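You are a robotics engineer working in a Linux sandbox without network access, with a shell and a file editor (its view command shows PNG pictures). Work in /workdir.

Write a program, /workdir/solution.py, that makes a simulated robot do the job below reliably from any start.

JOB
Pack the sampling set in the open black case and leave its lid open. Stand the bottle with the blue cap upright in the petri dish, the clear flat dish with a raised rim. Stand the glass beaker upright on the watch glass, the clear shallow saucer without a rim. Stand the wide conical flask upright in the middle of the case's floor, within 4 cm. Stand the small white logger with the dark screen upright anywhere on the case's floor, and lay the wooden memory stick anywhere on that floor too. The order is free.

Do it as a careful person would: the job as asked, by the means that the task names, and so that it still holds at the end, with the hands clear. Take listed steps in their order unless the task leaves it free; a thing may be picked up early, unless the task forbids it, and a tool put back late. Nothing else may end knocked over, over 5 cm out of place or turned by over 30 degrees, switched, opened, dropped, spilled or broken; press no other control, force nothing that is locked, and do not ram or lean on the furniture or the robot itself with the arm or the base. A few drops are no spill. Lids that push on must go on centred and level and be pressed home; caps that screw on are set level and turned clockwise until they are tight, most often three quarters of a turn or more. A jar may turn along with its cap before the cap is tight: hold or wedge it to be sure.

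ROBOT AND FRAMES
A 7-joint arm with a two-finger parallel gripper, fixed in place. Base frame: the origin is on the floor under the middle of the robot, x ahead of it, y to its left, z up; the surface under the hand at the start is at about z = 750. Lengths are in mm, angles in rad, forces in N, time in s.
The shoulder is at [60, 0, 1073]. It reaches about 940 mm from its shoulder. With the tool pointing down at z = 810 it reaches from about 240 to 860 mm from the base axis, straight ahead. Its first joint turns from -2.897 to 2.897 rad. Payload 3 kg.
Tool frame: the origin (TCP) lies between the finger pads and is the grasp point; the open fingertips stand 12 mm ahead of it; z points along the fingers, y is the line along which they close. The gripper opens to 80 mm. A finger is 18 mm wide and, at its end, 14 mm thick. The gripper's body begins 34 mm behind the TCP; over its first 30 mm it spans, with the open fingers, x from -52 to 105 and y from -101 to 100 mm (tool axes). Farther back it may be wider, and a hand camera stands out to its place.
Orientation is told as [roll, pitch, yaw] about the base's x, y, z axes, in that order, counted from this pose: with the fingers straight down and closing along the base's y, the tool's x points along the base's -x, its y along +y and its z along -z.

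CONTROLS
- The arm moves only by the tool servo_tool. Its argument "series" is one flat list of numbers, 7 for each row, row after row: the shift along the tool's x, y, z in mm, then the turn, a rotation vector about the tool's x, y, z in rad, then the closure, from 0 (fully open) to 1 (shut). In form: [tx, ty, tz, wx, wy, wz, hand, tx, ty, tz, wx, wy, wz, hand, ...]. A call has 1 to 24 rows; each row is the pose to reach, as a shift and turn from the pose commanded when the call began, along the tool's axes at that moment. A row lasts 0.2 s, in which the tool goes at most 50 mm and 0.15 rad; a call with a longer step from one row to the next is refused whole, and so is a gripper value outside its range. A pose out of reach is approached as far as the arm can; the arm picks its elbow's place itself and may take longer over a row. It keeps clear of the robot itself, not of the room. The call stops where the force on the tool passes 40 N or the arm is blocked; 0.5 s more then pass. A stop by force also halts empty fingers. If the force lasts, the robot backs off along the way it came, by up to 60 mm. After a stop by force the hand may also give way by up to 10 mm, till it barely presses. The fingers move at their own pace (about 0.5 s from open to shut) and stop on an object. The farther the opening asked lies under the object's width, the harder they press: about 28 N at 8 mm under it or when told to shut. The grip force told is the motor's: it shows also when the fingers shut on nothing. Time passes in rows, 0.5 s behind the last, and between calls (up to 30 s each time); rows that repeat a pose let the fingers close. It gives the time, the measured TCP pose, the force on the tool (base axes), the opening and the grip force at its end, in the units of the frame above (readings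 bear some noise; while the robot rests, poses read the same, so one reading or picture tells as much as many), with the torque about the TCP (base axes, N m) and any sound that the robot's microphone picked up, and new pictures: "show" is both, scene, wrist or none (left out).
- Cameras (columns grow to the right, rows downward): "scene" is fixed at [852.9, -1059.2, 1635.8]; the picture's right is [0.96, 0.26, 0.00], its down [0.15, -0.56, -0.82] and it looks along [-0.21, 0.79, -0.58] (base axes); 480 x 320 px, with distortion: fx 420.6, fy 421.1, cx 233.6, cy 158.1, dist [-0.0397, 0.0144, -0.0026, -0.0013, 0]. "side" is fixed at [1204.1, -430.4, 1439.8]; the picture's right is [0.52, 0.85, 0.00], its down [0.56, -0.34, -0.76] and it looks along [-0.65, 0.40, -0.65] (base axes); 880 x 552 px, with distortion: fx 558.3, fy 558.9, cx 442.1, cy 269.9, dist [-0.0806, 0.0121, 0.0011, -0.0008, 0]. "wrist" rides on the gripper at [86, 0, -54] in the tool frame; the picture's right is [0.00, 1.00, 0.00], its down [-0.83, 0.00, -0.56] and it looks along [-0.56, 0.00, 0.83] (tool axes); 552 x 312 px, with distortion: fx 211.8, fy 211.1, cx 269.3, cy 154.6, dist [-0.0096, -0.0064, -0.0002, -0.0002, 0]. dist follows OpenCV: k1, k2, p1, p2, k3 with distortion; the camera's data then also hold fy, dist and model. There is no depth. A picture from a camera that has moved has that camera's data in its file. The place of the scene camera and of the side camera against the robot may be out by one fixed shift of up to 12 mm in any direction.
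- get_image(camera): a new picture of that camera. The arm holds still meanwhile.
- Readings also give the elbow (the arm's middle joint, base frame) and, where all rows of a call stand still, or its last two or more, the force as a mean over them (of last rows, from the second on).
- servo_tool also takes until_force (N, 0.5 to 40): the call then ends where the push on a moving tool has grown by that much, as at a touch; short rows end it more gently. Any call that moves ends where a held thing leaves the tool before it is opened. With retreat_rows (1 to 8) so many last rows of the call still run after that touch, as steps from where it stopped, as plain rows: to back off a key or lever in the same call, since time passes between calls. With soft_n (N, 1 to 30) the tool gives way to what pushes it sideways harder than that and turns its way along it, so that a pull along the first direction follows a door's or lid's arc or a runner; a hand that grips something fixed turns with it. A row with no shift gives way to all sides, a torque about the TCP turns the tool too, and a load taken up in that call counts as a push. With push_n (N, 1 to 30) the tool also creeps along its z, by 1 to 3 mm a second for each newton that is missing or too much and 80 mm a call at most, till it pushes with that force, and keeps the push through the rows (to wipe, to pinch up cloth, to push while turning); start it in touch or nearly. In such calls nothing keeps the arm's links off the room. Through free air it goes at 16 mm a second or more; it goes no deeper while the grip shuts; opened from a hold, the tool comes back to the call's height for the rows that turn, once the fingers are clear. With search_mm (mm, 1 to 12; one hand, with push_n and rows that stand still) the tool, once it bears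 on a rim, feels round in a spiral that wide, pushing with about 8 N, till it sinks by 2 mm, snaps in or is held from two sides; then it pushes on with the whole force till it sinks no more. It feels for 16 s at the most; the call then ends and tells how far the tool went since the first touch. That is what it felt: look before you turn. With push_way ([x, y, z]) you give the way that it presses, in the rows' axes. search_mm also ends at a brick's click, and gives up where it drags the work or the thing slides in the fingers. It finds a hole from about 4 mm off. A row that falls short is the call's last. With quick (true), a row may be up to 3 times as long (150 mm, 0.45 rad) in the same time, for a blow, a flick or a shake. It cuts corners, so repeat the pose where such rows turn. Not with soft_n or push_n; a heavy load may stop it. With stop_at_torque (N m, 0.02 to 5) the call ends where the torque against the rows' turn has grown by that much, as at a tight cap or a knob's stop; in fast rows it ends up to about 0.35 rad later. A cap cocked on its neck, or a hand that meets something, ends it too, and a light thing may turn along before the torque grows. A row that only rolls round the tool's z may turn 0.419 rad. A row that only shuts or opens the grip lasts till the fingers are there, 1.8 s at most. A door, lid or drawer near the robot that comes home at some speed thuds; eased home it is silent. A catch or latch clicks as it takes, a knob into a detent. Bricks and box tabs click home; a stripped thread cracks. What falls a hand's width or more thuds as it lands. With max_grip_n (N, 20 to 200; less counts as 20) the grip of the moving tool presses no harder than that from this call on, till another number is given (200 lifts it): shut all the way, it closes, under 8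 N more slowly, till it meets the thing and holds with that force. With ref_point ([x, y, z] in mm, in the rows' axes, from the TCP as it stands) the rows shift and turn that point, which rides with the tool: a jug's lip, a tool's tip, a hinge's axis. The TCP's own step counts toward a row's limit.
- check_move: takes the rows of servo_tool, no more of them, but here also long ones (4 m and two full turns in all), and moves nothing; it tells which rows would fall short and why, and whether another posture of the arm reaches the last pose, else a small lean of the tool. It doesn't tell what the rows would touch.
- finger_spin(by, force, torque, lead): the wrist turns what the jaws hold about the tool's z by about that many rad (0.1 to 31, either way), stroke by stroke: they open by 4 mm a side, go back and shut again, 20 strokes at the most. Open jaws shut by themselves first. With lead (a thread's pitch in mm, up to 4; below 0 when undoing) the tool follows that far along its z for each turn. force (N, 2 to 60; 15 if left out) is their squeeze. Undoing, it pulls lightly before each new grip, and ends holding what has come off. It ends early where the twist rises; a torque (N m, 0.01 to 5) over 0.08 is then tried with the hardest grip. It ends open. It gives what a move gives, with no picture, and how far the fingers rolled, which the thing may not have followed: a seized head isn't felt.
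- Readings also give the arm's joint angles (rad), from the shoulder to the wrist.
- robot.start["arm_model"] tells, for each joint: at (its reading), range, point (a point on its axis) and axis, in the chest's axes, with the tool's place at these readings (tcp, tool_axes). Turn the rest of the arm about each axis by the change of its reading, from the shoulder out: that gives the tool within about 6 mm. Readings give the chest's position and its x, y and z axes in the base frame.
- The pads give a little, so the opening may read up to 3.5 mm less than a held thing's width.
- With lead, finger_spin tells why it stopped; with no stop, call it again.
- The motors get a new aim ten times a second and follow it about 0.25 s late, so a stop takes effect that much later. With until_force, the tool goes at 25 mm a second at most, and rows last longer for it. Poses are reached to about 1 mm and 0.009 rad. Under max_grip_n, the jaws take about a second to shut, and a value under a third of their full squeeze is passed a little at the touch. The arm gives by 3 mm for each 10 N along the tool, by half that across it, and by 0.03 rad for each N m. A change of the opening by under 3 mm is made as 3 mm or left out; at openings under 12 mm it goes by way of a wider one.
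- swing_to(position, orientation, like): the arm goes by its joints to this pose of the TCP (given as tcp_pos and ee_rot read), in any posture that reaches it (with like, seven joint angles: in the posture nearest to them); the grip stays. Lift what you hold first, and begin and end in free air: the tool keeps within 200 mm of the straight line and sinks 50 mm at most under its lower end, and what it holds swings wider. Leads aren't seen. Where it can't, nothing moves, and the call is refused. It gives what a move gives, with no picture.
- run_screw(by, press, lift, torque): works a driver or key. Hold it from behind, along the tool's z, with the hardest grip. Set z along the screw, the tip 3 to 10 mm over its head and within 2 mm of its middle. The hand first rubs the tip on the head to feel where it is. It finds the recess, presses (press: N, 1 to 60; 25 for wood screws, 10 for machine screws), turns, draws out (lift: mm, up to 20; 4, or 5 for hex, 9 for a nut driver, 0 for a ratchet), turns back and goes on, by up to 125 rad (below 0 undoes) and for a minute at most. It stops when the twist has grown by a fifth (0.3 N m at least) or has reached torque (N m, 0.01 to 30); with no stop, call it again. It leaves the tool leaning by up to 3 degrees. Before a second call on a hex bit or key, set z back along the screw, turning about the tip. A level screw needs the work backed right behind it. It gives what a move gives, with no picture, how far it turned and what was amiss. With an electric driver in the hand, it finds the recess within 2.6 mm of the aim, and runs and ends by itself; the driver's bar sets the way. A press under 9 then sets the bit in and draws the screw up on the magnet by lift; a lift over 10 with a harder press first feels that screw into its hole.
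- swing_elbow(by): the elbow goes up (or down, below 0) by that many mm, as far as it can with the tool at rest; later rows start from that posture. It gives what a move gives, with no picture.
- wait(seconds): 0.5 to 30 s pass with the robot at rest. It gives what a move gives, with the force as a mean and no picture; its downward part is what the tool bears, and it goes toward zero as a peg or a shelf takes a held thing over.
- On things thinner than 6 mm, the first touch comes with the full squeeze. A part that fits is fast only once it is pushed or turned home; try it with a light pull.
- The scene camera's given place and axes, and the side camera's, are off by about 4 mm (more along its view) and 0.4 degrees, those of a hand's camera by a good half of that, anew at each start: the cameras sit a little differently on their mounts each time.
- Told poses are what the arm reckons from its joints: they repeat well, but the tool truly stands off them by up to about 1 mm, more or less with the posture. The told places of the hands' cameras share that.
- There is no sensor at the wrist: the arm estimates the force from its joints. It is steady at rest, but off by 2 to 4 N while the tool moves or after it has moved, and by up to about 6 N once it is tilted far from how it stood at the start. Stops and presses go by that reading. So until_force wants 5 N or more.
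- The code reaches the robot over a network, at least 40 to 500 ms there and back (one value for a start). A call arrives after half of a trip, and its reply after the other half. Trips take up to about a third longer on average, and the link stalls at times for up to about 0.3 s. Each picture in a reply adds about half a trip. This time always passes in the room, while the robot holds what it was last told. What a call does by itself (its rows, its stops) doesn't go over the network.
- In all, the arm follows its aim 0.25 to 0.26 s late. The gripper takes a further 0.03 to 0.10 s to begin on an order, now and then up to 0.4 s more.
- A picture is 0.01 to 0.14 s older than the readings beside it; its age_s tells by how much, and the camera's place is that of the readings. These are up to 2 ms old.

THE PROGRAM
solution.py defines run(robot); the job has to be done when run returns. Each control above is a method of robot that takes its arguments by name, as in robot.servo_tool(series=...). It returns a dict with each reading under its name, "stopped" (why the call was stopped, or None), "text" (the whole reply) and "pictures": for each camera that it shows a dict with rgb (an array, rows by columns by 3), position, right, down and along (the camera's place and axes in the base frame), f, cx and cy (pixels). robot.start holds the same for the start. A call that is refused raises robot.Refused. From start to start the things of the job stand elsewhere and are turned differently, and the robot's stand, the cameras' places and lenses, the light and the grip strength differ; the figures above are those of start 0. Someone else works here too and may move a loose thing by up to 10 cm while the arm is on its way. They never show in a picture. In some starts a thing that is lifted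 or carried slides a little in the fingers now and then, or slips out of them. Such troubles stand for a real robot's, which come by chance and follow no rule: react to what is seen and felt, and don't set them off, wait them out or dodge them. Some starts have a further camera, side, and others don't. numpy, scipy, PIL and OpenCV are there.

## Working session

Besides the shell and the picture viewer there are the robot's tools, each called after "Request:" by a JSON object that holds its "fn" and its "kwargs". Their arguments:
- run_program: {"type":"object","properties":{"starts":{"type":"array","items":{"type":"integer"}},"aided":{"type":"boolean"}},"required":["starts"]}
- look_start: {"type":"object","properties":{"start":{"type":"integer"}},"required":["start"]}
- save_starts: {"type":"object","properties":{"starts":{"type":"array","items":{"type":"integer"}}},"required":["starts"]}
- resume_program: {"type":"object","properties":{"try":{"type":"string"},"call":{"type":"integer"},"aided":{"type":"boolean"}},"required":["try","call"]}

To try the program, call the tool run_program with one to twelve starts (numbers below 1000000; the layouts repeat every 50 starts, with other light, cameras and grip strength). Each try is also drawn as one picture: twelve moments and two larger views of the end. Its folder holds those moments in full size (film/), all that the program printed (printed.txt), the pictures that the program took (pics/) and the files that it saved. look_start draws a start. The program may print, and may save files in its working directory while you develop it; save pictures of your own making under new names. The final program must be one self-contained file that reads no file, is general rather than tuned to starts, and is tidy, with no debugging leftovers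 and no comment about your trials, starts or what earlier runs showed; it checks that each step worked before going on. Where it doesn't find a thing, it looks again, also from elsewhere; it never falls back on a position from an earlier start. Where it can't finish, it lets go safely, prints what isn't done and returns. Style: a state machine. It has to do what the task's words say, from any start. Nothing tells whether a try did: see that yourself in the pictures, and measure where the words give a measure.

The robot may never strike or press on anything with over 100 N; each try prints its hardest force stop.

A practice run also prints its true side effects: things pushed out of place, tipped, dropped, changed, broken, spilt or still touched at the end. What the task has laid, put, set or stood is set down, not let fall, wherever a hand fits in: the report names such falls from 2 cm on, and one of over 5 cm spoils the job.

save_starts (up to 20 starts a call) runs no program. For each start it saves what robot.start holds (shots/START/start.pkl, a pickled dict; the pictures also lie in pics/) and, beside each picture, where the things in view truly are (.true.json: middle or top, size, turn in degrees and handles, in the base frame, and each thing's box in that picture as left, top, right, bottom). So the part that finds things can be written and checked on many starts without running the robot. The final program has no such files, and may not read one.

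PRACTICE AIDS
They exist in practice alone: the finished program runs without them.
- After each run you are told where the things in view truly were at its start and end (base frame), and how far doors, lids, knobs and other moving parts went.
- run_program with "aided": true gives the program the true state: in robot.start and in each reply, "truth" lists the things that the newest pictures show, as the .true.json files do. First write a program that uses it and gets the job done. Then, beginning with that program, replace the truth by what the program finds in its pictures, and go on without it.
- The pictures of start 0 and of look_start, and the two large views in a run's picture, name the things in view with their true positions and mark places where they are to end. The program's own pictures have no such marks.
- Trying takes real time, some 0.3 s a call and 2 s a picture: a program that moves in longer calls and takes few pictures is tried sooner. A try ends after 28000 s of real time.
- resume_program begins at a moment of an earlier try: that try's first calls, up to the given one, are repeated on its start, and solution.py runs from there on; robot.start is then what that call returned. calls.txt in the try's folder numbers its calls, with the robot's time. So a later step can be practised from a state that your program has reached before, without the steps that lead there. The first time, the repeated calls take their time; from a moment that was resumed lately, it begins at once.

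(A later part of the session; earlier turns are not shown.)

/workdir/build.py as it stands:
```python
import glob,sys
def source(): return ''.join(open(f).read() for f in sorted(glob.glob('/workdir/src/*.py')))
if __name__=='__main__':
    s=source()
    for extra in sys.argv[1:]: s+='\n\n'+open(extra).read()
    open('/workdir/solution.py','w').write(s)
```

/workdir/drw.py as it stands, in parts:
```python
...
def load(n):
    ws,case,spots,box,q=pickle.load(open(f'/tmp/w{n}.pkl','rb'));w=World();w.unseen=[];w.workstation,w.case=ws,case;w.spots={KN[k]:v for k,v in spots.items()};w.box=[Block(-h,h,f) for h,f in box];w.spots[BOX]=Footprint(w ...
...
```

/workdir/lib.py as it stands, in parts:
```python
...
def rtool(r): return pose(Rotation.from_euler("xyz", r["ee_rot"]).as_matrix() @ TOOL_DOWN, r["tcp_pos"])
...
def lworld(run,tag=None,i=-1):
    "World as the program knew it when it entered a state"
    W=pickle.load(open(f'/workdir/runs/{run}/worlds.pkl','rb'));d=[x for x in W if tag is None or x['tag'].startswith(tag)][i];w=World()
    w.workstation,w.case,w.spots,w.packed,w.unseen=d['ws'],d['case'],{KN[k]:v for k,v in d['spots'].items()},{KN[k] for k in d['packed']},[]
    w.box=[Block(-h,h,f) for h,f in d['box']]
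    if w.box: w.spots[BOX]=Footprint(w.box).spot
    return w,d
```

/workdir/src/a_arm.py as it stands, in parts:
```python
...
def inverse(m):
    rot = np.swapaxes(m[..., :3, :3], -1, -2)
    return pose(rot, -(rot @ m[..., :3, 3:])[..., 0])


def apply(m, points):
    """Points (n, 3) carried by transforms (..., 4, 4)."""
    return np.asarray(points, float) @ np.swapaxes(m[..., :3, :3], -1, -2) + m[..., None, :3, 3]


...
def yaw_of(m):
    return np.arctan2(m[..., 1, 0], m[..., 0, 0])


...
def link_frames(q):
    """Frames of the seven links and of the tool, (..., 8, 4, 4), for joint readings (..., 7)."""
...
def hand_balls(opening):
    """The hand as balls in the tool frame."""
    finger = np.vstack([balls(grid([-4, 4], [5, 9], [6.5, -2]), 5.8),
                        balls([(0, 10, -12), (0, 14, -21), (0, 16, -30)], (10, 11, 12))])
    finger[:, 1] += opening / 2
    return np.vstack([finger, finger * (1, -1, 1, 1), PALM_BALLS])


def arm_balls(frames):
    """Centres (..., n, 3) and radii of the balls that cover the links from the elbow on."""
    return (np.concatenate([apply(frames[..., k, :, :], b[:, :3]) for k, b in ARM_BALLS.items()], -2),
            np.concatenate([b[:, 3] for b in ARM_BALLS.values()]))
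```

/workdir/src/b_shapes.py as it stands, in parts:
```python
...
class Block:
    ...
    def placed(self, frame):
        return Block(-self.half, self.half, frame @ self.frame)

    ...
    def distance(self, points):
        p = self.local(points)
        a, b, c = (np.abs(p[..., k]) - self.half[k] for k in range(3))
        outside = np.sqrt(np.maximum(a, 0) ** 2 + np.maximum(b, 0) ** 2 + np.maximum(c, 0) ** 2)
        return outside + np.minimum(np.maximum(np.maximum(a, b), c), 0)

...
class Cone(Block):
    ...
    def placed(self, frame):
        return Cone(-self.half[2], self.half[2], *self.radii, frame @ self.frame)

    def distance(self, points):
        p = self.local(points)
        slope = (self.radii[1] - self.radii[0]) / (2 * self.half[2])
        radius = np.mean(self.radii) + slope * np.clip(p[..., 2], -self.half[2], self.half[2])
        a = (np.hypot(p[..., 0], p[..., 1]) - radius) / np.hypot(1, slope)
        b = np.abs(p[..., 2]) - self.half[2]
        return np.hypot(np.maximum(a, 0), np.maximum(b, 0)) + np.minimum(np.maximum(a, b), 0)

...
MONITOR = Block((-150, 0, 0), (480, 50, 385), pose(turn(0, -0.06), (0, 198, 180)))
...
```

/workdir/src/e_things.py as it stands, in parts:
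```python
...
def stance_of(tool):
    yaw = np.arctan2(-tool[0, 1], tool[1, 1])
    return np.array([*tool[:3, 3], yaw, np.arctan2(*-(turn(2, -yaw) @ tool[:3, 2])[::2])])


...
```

View /workdir/v/foot.png

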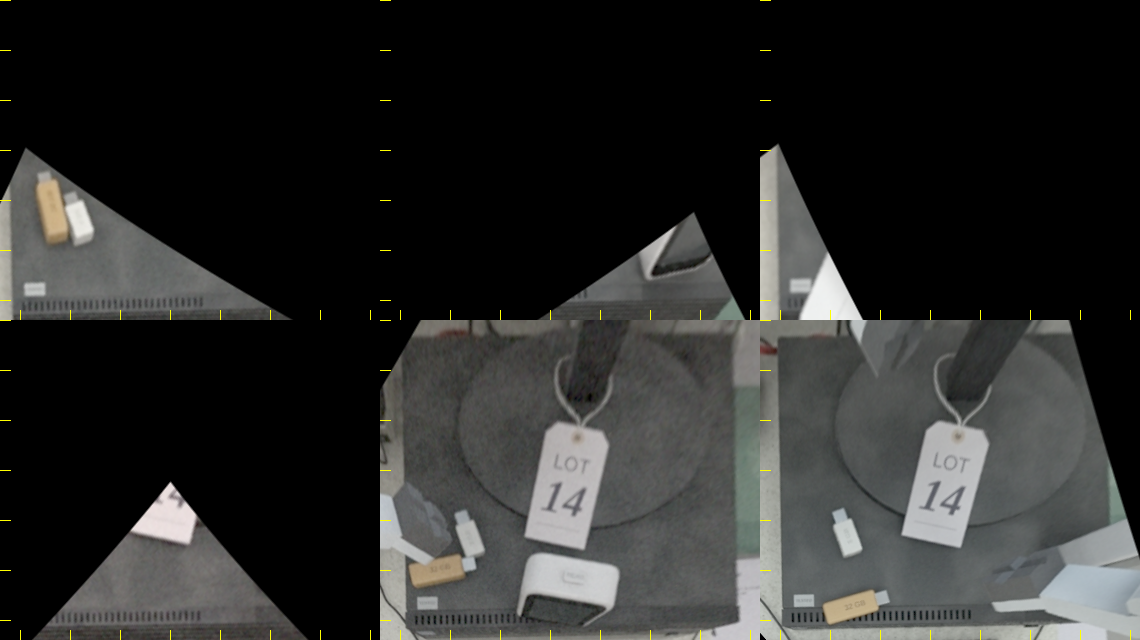

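```bash
cd /workdir && sed -n 95,198p src/a_arm.py; cat > t35.py <<'E'
from lib import *
for run,ns in (('015_start305',(25,26,28,29,105,107,108)),('015_start349',(40,41,43,44))):
    w,d=lworld(run,'grasp',0);log=pickle.load(open(f'runs/{run}/log.pkl','rb'));T={}
    for e in log[:50]: T.update({t['name']:t for t in e[2].get('truth',[])})
    for k in('monitor','monitor screen','desktop computer'):
        if k in T: t=T[k];print(k,apply(inverse(w.workstation),[t['centre']]),t.get('size'),t.get('yaw'),np.degrees(yaw_of(w.workstation)).round(1))
    for n in ns:
        r=log[n][2];tool=rtool(r);B=hand_balls(r['opening']);P=apply(tool,B[:,:3]);M=MONITOR.placed(w.workstation)
        g=M.distance(P)-B[:,3];k=g.argmin();F=link_frames(np.array(r['joint angles']));c,rad=arm_balls(F)
        print(n,'gap',g[k].round(1),'ball',B[k],'ws',apply(inverse(w.workstation),P[k:k+1]),'arm',(M.distance(c)-rad).min().round(0),np.degrees(stance_of(tool)[3:]),r['force'],r['wrist_torque'])
E
python t35.py
```

```text
SHOULDER = np.array([60.0, 0.0, 1073.0])
QUARTER = np.pi / 2
FULL_OPENING = 80.0
LINKS = [pose(at=SHOULDER), pose(turn(0, -QUARTER)), pose(turn(0, QUARTER), (0, -316, 0)),
         pose(turn(0, QUARTER), (82.5, 0, 0)), pose(turn(0, -QUARTER), (-82.5, 384, 0)),
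         pose(turn(0, QUARTER)), pose(turn(0, QUARTER), (88, 0, 0))]
FLANGE_TO_TCP = pose(turn(2, 0.75 * np.pi), (0, 0, 207))
JOINT_SIGN = np.array([1, 1, 1, -1, 1, -1, 1])
JOINT_ZERO = np.array([0, 0, 0, 0, 0, np.pi, np.pi / 4])
JOINT_LOW = np.array([-2.75, -1.65, -2.75, 0.56, -2.75, -0.48, -3.55])
JOINT_HIGH = np.array([2.75, 1.65, 2.75, 2.96, 2.75, 3.0, 1.98])


def link_frames(q):
    """Frames of the seven links and of the tool, (..., 8, 4, 4), for joint readings (..., 7)."""
    spins = pose(turn(2, np.asarray(q) * JOINT_SIGN + JOINT_ZERO))
    frames, m = [], np.eye(4)
    for k, link in enumerate(LINKS):
        m = m @ link @ spins[..., k, :, :]
        frames.append(m)
    return np.stack(frames + [m @ FLANGE_TO_TCP], -3)


def tool_pose(q):
    return link_frames(q)[..., 7, :, :]


def solve_joints(goal, q, rounds=25):
    """Least-motion joint angles that bring the tool from q to the goals, and which ones get there."""
    q = np.array(np.broadcast_to(q, goal.shape[:-2] + (7,)))
    size, busy = np.zeros(len(q)), np.arange(len(q))
    for k in range(rounds + 1):
        if not len(busy):
            break
        frames = link_frames(q[busy])
        tool = frames[:, 7]
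        error = np.concatenate([(goal[busy, :3, 3] - tool[:, :3, 3]) / 400,
                                rotvec(goal[busy, :3, :3] @ np.swapaxes(tool[:, :3, :3], 1, 2))], 1)
        size[busy] = np.linalg.norm(error, axis=1)
        axes = frames[:, :7, :3, 2] * JOINT_SIGN[:, None]
        lever = (tool[:, None, :3, 3] - frames[:, :7, :3, 3]) / 400
        jac = np.concatenate([np.cross(axes, lever), axes], 2)
        damping = (1e-4 + 0.02 * size[busy])[:, None, None] * np.eye(6)
        step = (jac @ np.linalg.solve(np.swapaxes(jac, 1, 2) @ jac + damping, error[..., None]))[..., 0]
        step /= np.maximum(1, np.abs(step).max(1, keepdims=True) / 0.5)
        q[busy] = np.clip(q[busy] + step, JOINT_LOW, JOINT_HIGH)
        busy = busy[size[busy] > 5e-4]
    return q, size < 2e-3


def natural_joints(goal, swivel=0.0, bend=1.0):
    """Elbow-up postures for the goals, the elbow swung sideways by about that angle, the wrist bent that way."""
    reach = goal[:, :3, 3] - 207 * goal[:, :3, 2] - SHOULDER
    bearing = np.arctan2(reach[:, 1], reach[:, 0])
    out = np.maximum(np.hypot(reach[:, 0], reach[:, 1]) - 80, 50)
    span = np.clip(np.hypot(out, reach[:, 2]), 250, 712)
    q = np.zeros((len(goal), 7))
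    q[:, 3] = 0.467 + np.arccos((span ** 2 - 326.6 ** 2 - 392.8 ** 2) / (2 * 326.6 * 392.8))
    q[:, 1] = np.arctan2(out, reach[:, 2]) - 0.255 - np.arccos(
        (span ** 2 + 326.6 ** 2 - 392.8 ** 2) / (2 * span * 326.6))
    q[:, 0], q[:, 2] = bearing - swivel, swivel
    local = np.einsum("nij,ni->nj", link_frames(q)[:, 3, :3, :3], goal[:, :3, 2])
    q[:, 4] = np.arctan2(-bend * local[:, 2], bend * local[:, 0])
    q[:, 5] = bend * np.arccos(np.clip(local[:, 1], -1, 1))
    rest = np.swapaxes(tool_pose(q)[:, :3, :3], 1, 2) @ goal[:, :3, :3]
    middle = (JOINT_LOW[6] + JOINT_HIGH[6]) / 2
    q[:, 6] = wrapped(yaw_of(rest) - middle) + middle
    return solve_joints(goal, np.clip(q, JOINT_LOW, JOINT_HIGH))


def balls(points, radius):
    points = np.asarray(points, float).reshape(-1, 3)
    return np.column_stack([points, np.broadcast_to(radius, len(points))])


ARM_BALLS = {
    2: balls([(0, 0, -110), (40, 30, -50), (82, 55, 0)], 66),
    3: balls([(0, 0, 55), (-40, 45, 30), (-82, 95, 0)], 66),
    4: np.vstack([balls([(0, 0, -220), (0, 25, -175), (0, 30, 0), (0, 78, 0)], 57),
                  balls([(0, 70, -135), (0, 85, -95), (0, 92, -55)], 42)]),
    5: balls([(0, 0, 8), (45, 10, 5), (88, 33, 0), (88, -10, 0)], 52),
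    6: np.vstack([balls([(0, 0, 70)], 48), balls([(25, 45, 82), (45, 25, 82), (45, 62, 86), (62, 45, 86)], 26)]),
}
PALM_BALLS = np.vstack([
    balls(grid([-3, 3], np.linspace(-84, 84, 11), [-51]), 18),
    balls(grid([-5, 5], np.linspace(-80, 80, 7), [-76]), 25),
    balls(grid([0], np.linspace(-72, 72, 7), [-98]), 32),
    balls(grid([-42], [-8, 8], [-52, -72]), 14),
    balls([(90, 0, -60)], 22), balls([(72, 0, -74), (55, 0, -86)], 13)])


def hand_balls(opening):
    """The hand as balls in the tool frame."""
    finger = np.vstack([balls(grid([-4, 4], [5, 9], [6.5, -2]), 5.8),
                        balls([(0, 10, -12), (0, 14, -21), (0, 16, -30)], (10, 11, 12))])
    finger[:, 1] += opening / 2
    return np.vstack([finger, finger * (1, -1, 1, 1), PALM_BALLS])


def arm_balls(frames):
    """Centres (..., n, 3) and radii of the balls that cover the links from the elbow on."""
    return (np.concatenate([apply(frames[..., k, :, :], b[:, :3]) for k, b in ARM_BALLS.items()], -2),
            np.concatenate([b[:, 3] for b in ARM_BALLS.values()]))
monitor [[172.39 192.95 196.  ]] [250.0, 200.0, 200.0] -1.0 -0.0
monitor screen [[168.38 204.95 360.  ]] None None -0.0
desktop computer [[159.44 144.94  48.  ]] [340.0, 298.0, 96.0] 1.0 -0.0
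25 gap 9.1 ball [  5. -80. -76.  25.] ws [[-26.91 164.03 176.51]] arm 19.0 [-167.12   35.92] [0.7, -1.5, -0.6] [-0.13, -0.07, 0.09]
26 gap 10.1 ball [  3. -84. -51.  18.] ws [[-14.95 169.97 178.94]] arm 22.0 [-166.97   36.1 ] [1.5, -3.5, -3.4] [-0.11, -0.27, 0.12]
28 gap 9.2 ball [  3. -84. -51.  18.] ws [[ -7.83 170.83 181.46]] arm 21.0 [-167.09   35.92] [0.7, -0.3, -0.7] [-0.12, 0.0, 0.08]
29 gap 8.8 ball [  3. -84. -51.  18.] ws [[ -4.33 171.23 179.16]] arm 20.0 [-167.09   35.92] [2.5, -2.8, -0.8] [0.0, 0.11, 0.07]
105 gap 7.8 ball [ -5.  80. -76.  25.] ws [[  0.73 167.05 211.23]] arm 70.0 [ 14.98 -12.09] [1.6, -2.1, -0.7] [0.0, 0.0, 0.15]
107 gap 8.8 ball [ -5.  80. -76.  25.] ws [[100.99 166.05 211.22]] arm 71.0 [ 13.32 -12.09] [0.8, -0.3, -0.2] [-0.03, 0.01, 0.03]
108 gap 6.8 ball [ -5.  80. -76.  25.] ws [[108.74 167.02 194.62]] arm 69.0 [ 13.33 -11.97] [1.8, 1.2, 1.9] [-0.18, 0.03, 0.29]
monitor [[169.69 195.03 196.  ]] [250.0, 200.0, 200.0] -45.0 -44.9
monitor screen [[165.47 206.36 360.  ]] None None -44.9
desktop computer [[156.86 146.98  48.  ]] [340.0, 298.0, 96.0] -44.0 -44.9
40 gap 6.7 ball [  5. -80. -76.  25.] ws [[-28.52 166.48 176.44]] arm 16.0 [147.08  35.98] [-0.1, -1.0, 0.4] [0.31, 0.09, 0.0]
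41 gap 8.6 ball [  3. -84. -51.  18.] ws [[-16.09 171.84 175.47]] arm 18.0 [147.52  36.22] [-4.4, -3.5, -4.8] [-0.12, 0.0, 0.21]
43 gap 7.4 ball [  3. -84. -51.  18.] ws [[-13.82 172.67 178.79]] arm 18.0 [147.19  36.27] [0.6, -2.1, 0.5] [0.28, 0.08, 0.16]
44 gap 6.9 ball [  3. -84. -51.  18.] ws [[ -6.64 173.16 178.41]] arm 18.0 [147.36  35.81] [-0.3, -0.3, 1.4] [0.19, 0.02, 0.04]
```

```bash
cd /workdir && grep -l "range(50)" t*.py; cat t17.py; cat t32.py; ls /tmp/w*.pkl | wc -l; grep -n "MONITOR" src/*.py | cut -c1-160
```

```text
from dbg import *
from t5 import NAMES
def recworld(run):
    S=shots(run,['start','case','bench','pc']);T=S[-1]['all'];w=World();w.unseen=[];w.case=tc(S);V=[s['view'] for s in S if s['cam']=='wrist'];w.workstation=find_workstation(V)[0]
    for n,k in {**NAMES,'petri dish':PETRI,'watch glass':WATCH_GLASS}.items(): w.spots[k]=spot_of(tframe(T[n]))
    for k in SEAT: w.spots[k][2]=754
    w.box=find_box(V[-3:],w.case)[0];return w,S[-1]['joints']
if __name__=='__main__':
  for run in runs('007'):
    w,q=recworld(run);pickle.dump((w.workstation,w.case,{k.name:v for k,v in w.spots.items()},[(b.half,b.frame) for b in w.box],q),open(f'/tmp/w{run[-2:]}.pkl','wb'));out=run[-2:]
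    for k in PACKING_ORDER:
        p=plan_picking(w,k,q,80)
        if p is None: out+=f' {k.name} FAIL |';continue
        grip,held,swings,total,(sw2,way,spot)=p
        out+=f' {k.name[:3]} w{grip.width} t{np.degrees(held[4]):.0f} c{total:.1f} |'
        q=Space([],80).follow(sw2[-1],way[None])[0][0];w.spots[k]=spot;w.packed.add(k)
    print(out,flush=True)
from drw import *
for r,t,i,k in (('014_start205','choose',0,STICK),('014_start249','choose',0,STICK),('013_start151','choose',3,BOTTLE)):
    w,d=lworld(r,t,i);t0=time.time();m=plan_picking(w,k,d['joints'],80);print(r,w.packed and len(w.packed),m and m.held);m=m or plan_freeing(w,k,d['joints'],80);print(m and (m.held,m.shift,w.spots[k]),time.time()-t0)
10
src/b_shapes.py:107:MONITOR = Block((-150, 0, 0), (480, 50, 385), pose(turn(0, -0.06), (0, 198, 180)))
src/b_shapes.py:110:    COMPUTER, MONITOR, ANALYSER,
src/g_world.py:29:        return placed([COMPUTER, MONITOR], self.workstation) + placed(CASE_WALLS + [LID], self.case) + self.box
```

```bash
cd /workdir && cat src/i_scout.py src/d_looks.py
```

```text
# ---------------------------------------------------------------- looking for things

# Stops of the hand's camera: what it aims at and from where, in the frame of the workstation, the case or a thing.
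BENCH_STOPS = [((x, y, 0), (x, y, z)) for x, y, z in (
    (0, -400, 440), (80, -700, 440), (230, -720, 400), (-20, -550, 330), (250, -350, 400),
    (0, -300, 350), (50, -800, 350), (330, -620, 400), (-130, -350, 400))]
COMPUTER_STOPS = [((x, 70, 110), eye) for x, eye in (
    (170, (100, -60, 340)), (170, (260, -60, 340)), (80, (40, -20, 300)), (260, (220, -20, 290)), (170, (170, 20, 330)))]
CASE_STOPS = [((0, 20, 10), eye) for eye in (
    (-150, -40, 330), (0, -170, 330), (150, -40, 330), (0, -10, 340), (-130, -130, 290), (130, -130, 290))]
CLOSE_STOPS = [((0, 0, 40), eye) for eye in (
    (-70, 70, 300), (-70, -70, 300), (20, 0, 330), (-160, 0, 270), (30, 130, 320), (30, -130, 320), (-40, 0, 430))]
SPOUT_STOPS = [((0, 0, 100), (0, 0, z)) for z in (260, 320, 400)]


def slide_in_hand(kind, frame, tool, view):
    """The way by which a held thing has slid from that frame; nothing unless the picture shows it clearly."""
    matcher, across = kind.looks.matcher(), tool[:3, 1]
    guesses = [moved(frame, aside * np.cross(across, UP) - down * UP) for aside, down in grid(range(-12, 13, 6), range(0, 37, 6))]
    fits = [fit(guess, [view], matcher, SHIFT, (9, 6, 3)) for guess in guesses]
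    slides = np.array([found[:3, 3] - frame[:3, 3] for found, _ in fits])
    agreed = np.array([agreed for _, agreed in fits]) * (np.abs(slides @ across) < 6) * (slides[:, 2] < 5)
    far = np.linalg.norm(slides - np.outer(slides @ across, across), axis=1) > 6
    unmoved = np.max(agreed[~far], initial=fit(frame, [view], matcher, SHIFT, (4, 3))[1])
    best = np.argmax(agreed)
    return (slides[best] - slides[best] @ across * across) * (agreed[best] > max(unmoved + 0.1, 0.3))


class Scout:
    """Finds the things, taking the hand's camera to where it needs pictures from."""

    def __init__(self, arm, world):
        self.arm, self.world = arm, world
        self.evidence, self.spout_known = {}, False

    def find_furniture(self):
        """Find the workstation and the case, rising and looking to both sides as far as that needs it."""
        views, high = self.arm.views_in(self.arm.robot.start), self.arm.stance
        high[2] = max(high[2], 1170)
        for yaws in ((), (0.9, -0.9), (0.0, 1.5, -1.5)):
            for high[3] in yaws:
                self.arm.slide((moved(self.arm.aim, (high[2] - self.arm.aim[2, 3]) * UP), 30), (high, 30))
                views.append(self.arm.view())
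            self.world.workstation, first = find_workstation(views)
            self.world.case, second = find_case(views, self.world.workstation)
            if min(first, second) > 0.33:
                return True
        return min(first, second) > 0.2

    def refit_furniture(self, views):
        world = self.world
        for name, hulls, blocks in (("case", CASE_HULLS, [CASE_BODY, LID]), ("workstation", WORKSTATION_HULLS, [COMPUTER, KEYBOARD])):
            others = world.blinds()[:2] if name == "case" else placed([CASE_BODY, LID], world.case)
            frame, agreed = fit(getattr(world, name), views, dark_outline(hulls, blocks, others + world.box), LEVEL, (8, 5, 3))
            if agreed > 0.3:
                setattr(world, name, frame)

    def tour(self, frame, stops, least):
        """Look from the stops in turn; from the least number on, yield the pictures taken so far."""
        views = []
        for stop in stops:
            swings = plan_look(self.world, self.arm.joints, self.arm.mount, *apply(frame, stop))
            if swings is not None and self.arm.swing(swings):
                views.append(self.arm.view())
                if len(views) >= least:
                    yield views
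        if 0 < len(views) < least:
            yield views

    def seek(self, kind, views, middle, reach, level=None, least=None, blinds=()):
        """Search the pictures for the thing, within reach of the middle and on that level if one is given."""
        world, chart = self.world, Chart(middle, reach, 1.5 if kind in SEAT else 2)
        ground = world.ground(chart, dishes=kind not in SEAT)
        allowed = np.ones(chart.shape, bool) if level is None else ground == level
        for other, spot in world.spots.items():
            if other is not kind and ((other in SEAT) == (kind in SEAT) or other is FLASK):
                allowed &= np.linalg.norm(chart.xy - spot[:2], axis=-1) > other.radius + kind.radius - 6
        frame, agreed = kind.looks.search(views, chart, ground, allowed, [*world.blinds(), *blinds])
        if agreed < (least or kind.looks.least):
            return False
        self.evidence[kind], world.spots[kind] = list(views), spot_of(frame)
        self.spout_known &= kind is not BEAKER
        return True

    def seek_missing(self, kinds, *where):
        """Seek those of the kinds that aren't known yet; true once all are."""
        return all([kind in self.world.spots or self.seek(kind, *where) for kind in kinds])

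    def find_vessels(self):
        for views in self.tour(self.world.workstation, BENCH_STOPS, 2):
            self.refit_furniture(views)
            middle = apply(self.world.workstation, [(150, -530, 0)])[0]
            if self.seek_missing([BOTTLE, BEAKER, FLASK], views[-3:], middle, 520, BENCH_Z):
                break

    def find_small_things(self):
        middle = apply(self.world.workstation, [(170, 110, 0)])[0]
        for views in self.tour(self.world.workstation, COMPUTER_STOPS, 2):
            where = views[-3:], middle, 230, BENCH_Z + COMPUTER_TOP
            if self.seek_missing([LOGGER, STICK], *where):
                self.seek(WHITE_STICK, *where)
                break

    def find_in_case(self):
        """Find the dishes, and the black box if it is in the case."""
        world = self.world
        for views in self.tour(world.case, CASE_STOPS, 4):
            self.refit_furniture(views)
            world.spots.pop(BOX, None)
            world.box, agreed = find_box(views, world.case)
            if world.box:
                world.spots[BOX] = Footprint(world.box).spot
            if self.seek_dishes(list(SEAT), views) and abs(agreed - BOX_LEAST) > 0.05:
                break

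    def seek_dishes(self, dishes, views):
        """Seek the dishes afresh, a plainly seen watch glass first, since it could pass for the petri dish."""
        where = views[-4:], self.world.case[:2, 3], 180, FLOOR_LEVEL
        for dish in dishes:
            self.world.spots.pop(dish, None)
        if WATCH_GLASS in dishes:
            self.seek(WATCH_GLASS, *where, least=0.7)
        return self.seek_missing(dishes, *where)

    def find_dishes_again(self, dishes):
        return any(self.seek_dishes(dishes, views) for views in self.tour(self.world.case, CASE_STOPS, 4))

    def find_again(self, kind, near):
        """Look from above for a thing that should be near that point; true if it is found."""
        frame = flat_pose(*near[:3], np.arctan2(near[1], near[0]))
        return any(self.seek(kind, views[-3:], near, 170) for views in self.tour(frame, CLOSE_STOPS, 2))

    def find_anywhere(self, kind):
        """Look for a thing on the bench, on the computer and in the case; true if it is found."""
        world = self.world
        for frame, stops, reach in ((world.case, CASE_STOPS, 260), (world.workstation, BENCH_STOPS, 300),
                                    (world.workstation, COMPUTER_STOPS, 300)):
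            for views in self.tour(frame, stops, 2):
                middle = np.mean([view.on_level(view.centre, BENCH_Z)[0] for view in views[-2:]], 0)
                if self.seek(kind, views[-3:], middle, reach) and self.find_again(kind, world.spots.pop(kind)):
                    return True
        return False

    def finds_elsewhere(self, dish, views, blinds=()):
        """Whether the pictures show the dish's spot, but the dish clearly better at another, which is then noted."""
        world, before, solids = self.world, self.world.spots[dish], [*self.world.blinds(), *blinds]
        if any(view.sees(before[:3] + ring(dish.radius, dish.height), solids).mean() > 0.4 for view in views):
            agreed = dish.looks.refit(spot_frame(before), views, solids)[1]
            self.seek(dish, views, world.case[:2, 3], 180, FLOOR_LEVEL, max(0.45, agreed + 0.18), blinds)
        return np.linalg.norm(world.spots[dish][:2] - before[:2]) > 3

    def shows(self, kind, view, least, leeway):
        """Whether the picture shows the thing at its spot; along the line of sight it tells little."""
        known = spot_frame(self.world.spots[kind])
        frame, agreed = kind.looks.refit(known, [view], self.world.blinds())
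        off, sight = frame[:3, 3] - known[:3, 3], unit(known[:3, 3] + kind.height * UP - view.eye)
        return agreed > least and np.linalg.norm(off - 0.7 * (off @ sight) * sight) < leeway

    def confirm(self, kind, view, least, leeway):
        """Whether the picture shows the thing at its spot, which is then fitted anew to all pictures that do."""
        if not self.shows(kind, view, least, leeway):
            return False
        self.evidence[kind].append(view)
        frame = kind.looks.refit(spot_frame(self.world.spots[kind]), self.evidence[kind], self.world.blinds())[0]
        self.world.spots[kind] = spot_of(frame)
        return True

    def find_spout(self):
        """Look down on the beaker to see how it is turned; false if it is gone."""
        spots = self.world.spots
        views = next(self.tour(spot_frame(spots[BEAKER]), SPOUT_STOPS, 1), [])
        if not all(self.confirm(BEAKER, view, 0.3, 4) for view in views):
            return False
        spots[BEAKER][3], self.spout_known = spout_yaw(spot_frame(spots[BEAKER]), self.evidence[BEAKER]), True
        return True


# ---------------------------------------------------------------- how the things look

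def body(corners, count=48):
    return lambda frame, eye: outline(apply(frame, corners), eye, count)


def hoop(radius, z, count=48):
    return lambda frame, eye: ring_edges(frame, radius, z, count)


def front(corners, count=32):
    """The outline of a face that shows only from the frame's -y."""
    def edges(frame, eye):
        facing = unit(frame[:3, 3] - eye) @ frame[:3, 1] > 0.25
        return outline(apply(frame, corners), eye, count) if facing else np.zeros((3, 0, 3))
    return edges


def patch_clue(layer, low, high, z, radius):
    """Where a patch of that radius, z over the ground, is high in one of the view's layers."""
    def clue(view, chart, ground, solids):
        flat, seen = chart.lay(view, np.clip((getattr(view, layer) - low) / (high - low), 0, 1), ground + z, solids)
        sigma = radius / 2 / chart.cell
        return blur(flat, sigma) - 0.6 * blur(flat, 3 * sigma), seen
    return clue


def ring_clue(radius, z, contrast, scale):
    """Where a ring of that radius, z over the ground, stands out by some contrast across it."""
    def clue(view, chart, ground, solids):
        fine = chart.cell * view.focal[0] / max(view.eye[2] - np.median(ground) - z, 60)
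        flat, seen = chart.lay(view, blur(view.tone, 0.45 * fine + 0.1), ground + z, solids)
        seen = cv2.erode(seen, np.ones((5, 5)))
        bands = [chart.shifts(flat, ring(radius + step, 0, 32)) for step in (-4, 0, 4)]
        masks = chart.shifts(seen, ring(radius, 0, 32))
        total = sum(np.clip(contrast(*band) / scale, 0, 1) * mask for *band, mask in zip(*bands, masks))
        return blur(total / (sum(masks) + 4), 0.7), sum(masks) / 32
    return clue


class Looks:
    """Clues to where a thing may be, the turns worth trying, the least fit, and its parts: edges, layer and response."""

    def __init__(self, clues, turns, least, *parts):
        self.clues, self.least, self.parts = clues, least, parts
        self.yaws = np.arange(turns) * 2 * np.pi / turns
        self.freedom = LEVEL if turns > 1 else SLIDE

    def matcher(self, solids=()):
        return lambda view, frame, reach: [
            Match(view, shape(frame, view.eye), getattr(view, layer), response, reach, solids)
            for shape, layer, response in self.parts]

    def refit(self, frame, views, solids=(), reaches=(5, 3)):
        return fit(frame, views, self.matcher(solids), self.freedom, reaches)

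    def search(self, views, chart, ground, allowed, solids=(), count=9):
        """The frame on the ground's allowed cells that fits the views best, and how well."""
        clues = [clue(view, chart, ground, solids) for clue in self.clues for view in views]
        score = sum(value * seen for value, seen in clues) / (sum(seen for _, seen in clues) + 0.5)
        solids = [s for s in solids if any(s.hides(v.eye, chart.points(ground + 9)[::8, ::8]).any() for v in views)]
        fits = [self.refit(flat_pose(*chart.xy[at], ground[at], yaw), views, solids, (5, 3) if len(self.yaws) == 1 else (9, 6))
                for at, _ in chart.peaks(score * allowed, count, 18) for yaw in self.yaws]
        fits = [self.refit(frame, views, solids) for _, frame in distinct([f[::-1] for f in fits], 3, 0.1, 3)]
        return max(fits, key=lambda f: f[1])


def lathe(*rings):
    return np.vstack([ring(radius, z) for radius, z in rings])


def upright_slab(half_x, half_z, radius, z, *ys):
    return rounded(half_x, half_z, radius, *ys)[:, [0, 2, 1]] + z * UP


def spout_yaw(frame, views):
    """The way in which the beaker's rim bulges."""
    score, steps = np.zeros(72), np.arange(72)
    for view in views:
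        circles = np.array([apply(frame, ring(radius, 94, 72)) for radius in np.arange(28, 45, 0.5)])
        tone = view.read(blur(view.tone, 0.6), view.project(circles))
        lines = ridge(tone[:-12], tone[6:-6], tone[12:]).clip(0) * view.sees(circles[16])
        rim = median_filter(lines[:11].argmax(0), 15, mode="wrap")
        for k, bulge in ((-2, 3), (-1, 6), (0, 8), (1, 6), (2, 3)):
            score += np.roll((lines[rim + bulge, steps] - lines[rim, steps]) / (lines.max(0) + 0.05), k)
    return yaw_of(frame) + np.radians(5 * np.argmax(score))


def lighter_inside(inner, middle, outer):
    return np.maximum(inner, middle) - outer


def unlike_inside(inner, middle, outer):
    return np.abs(inner - outer)


BOTTLE_LOOKS = Looks([patch_clue("blue", 0.15, 0.35, 135, 22)], 1, 0.55,
                     (body(lathe((23.3, 116), (23.3, 141.3))), "blue", step_down(0.2)),
                     (body(lathe((34, 1), (35, 6), (35, 96)), 24), "tone", any_step(0.06)))
BEAKER_LOOKS = Looks([ring_clue(34.5, 94, ridge, 0.07)], 1, 0.55, (hoop(34.1, 93.3), "tone", line(0.08)),
                     (body(lathe((33.5, 0.5), (35.3, 88)), 24), "tone", any_step(0.06)))
FLASK_LOOKS = Looks([ring_clue(16.2, 143, ridge, 0.06), ring_clue(41.5, 3, unlike_inside, 0.05)], 1, 0.55,
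                    (hoop(16.2, 143, 32), "tone", line(0.06)),
                    (body(lathe((41.5, 0), (41.2, 8.5), (19, 100)), 32), "tone", any_step(0.05)))
LOGGER_LOOKS = Looks([patch_clue("tone", 0.55, 0.8, 74, 14)], 12, 0.55,
                     (body(upright_slab(34, 37.3, 12, 38, -13.5, 13.5)), "tone", step_down(0.15)),
                     (front(upright_slab(30, 34, 9.5, 38, -14)), "tone", step_up(0.2)))
STICK_LOOKS = Looks([patch_clue("wood", 0.15, 0.35, 8, 12)], 12, 0.5,
                    (body(rounded(11, 26.3, 3, 1.5, 9.5) - (0, 6.3, 0), 40), "wood", step_down(0.2)),
                    (body(grid([-6, 6], [20, 32], [3, 7]), 10), "tone", step_down(0.15)))
WHITE_STICK_LOOKS = Looks([patch_clue("tone", 0.55, 0.8, 7, 10)], 12, 0.62,
                          (body(rounded(9.5, 16.5, 3, 1.5, 7) - (0, 6, 0), 36), "tone", step_down(0.2)),
                          (body(grid([-6, 6], [10.5, 22.5], [2, 6]), 10), "tone", step_down(0.15)))
PETRI_LOOKS = Looks([ring_clue(44, 10, lighter_inside, 0.03)], 1, 0.35,
                    (body(lathe((44.3, 1.5), (44, 14))), "tone", step_down(0.03)), (hoop(43.5, 13), "tone", line(0.03)))
WATCH_GLASS_LOOKS = Looks([ring_clue(38.5, 11, lighter_inside, 0.03)], 1, 0.4, (hoop(40, 11.2), "tone", step_down(0.03)))
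```

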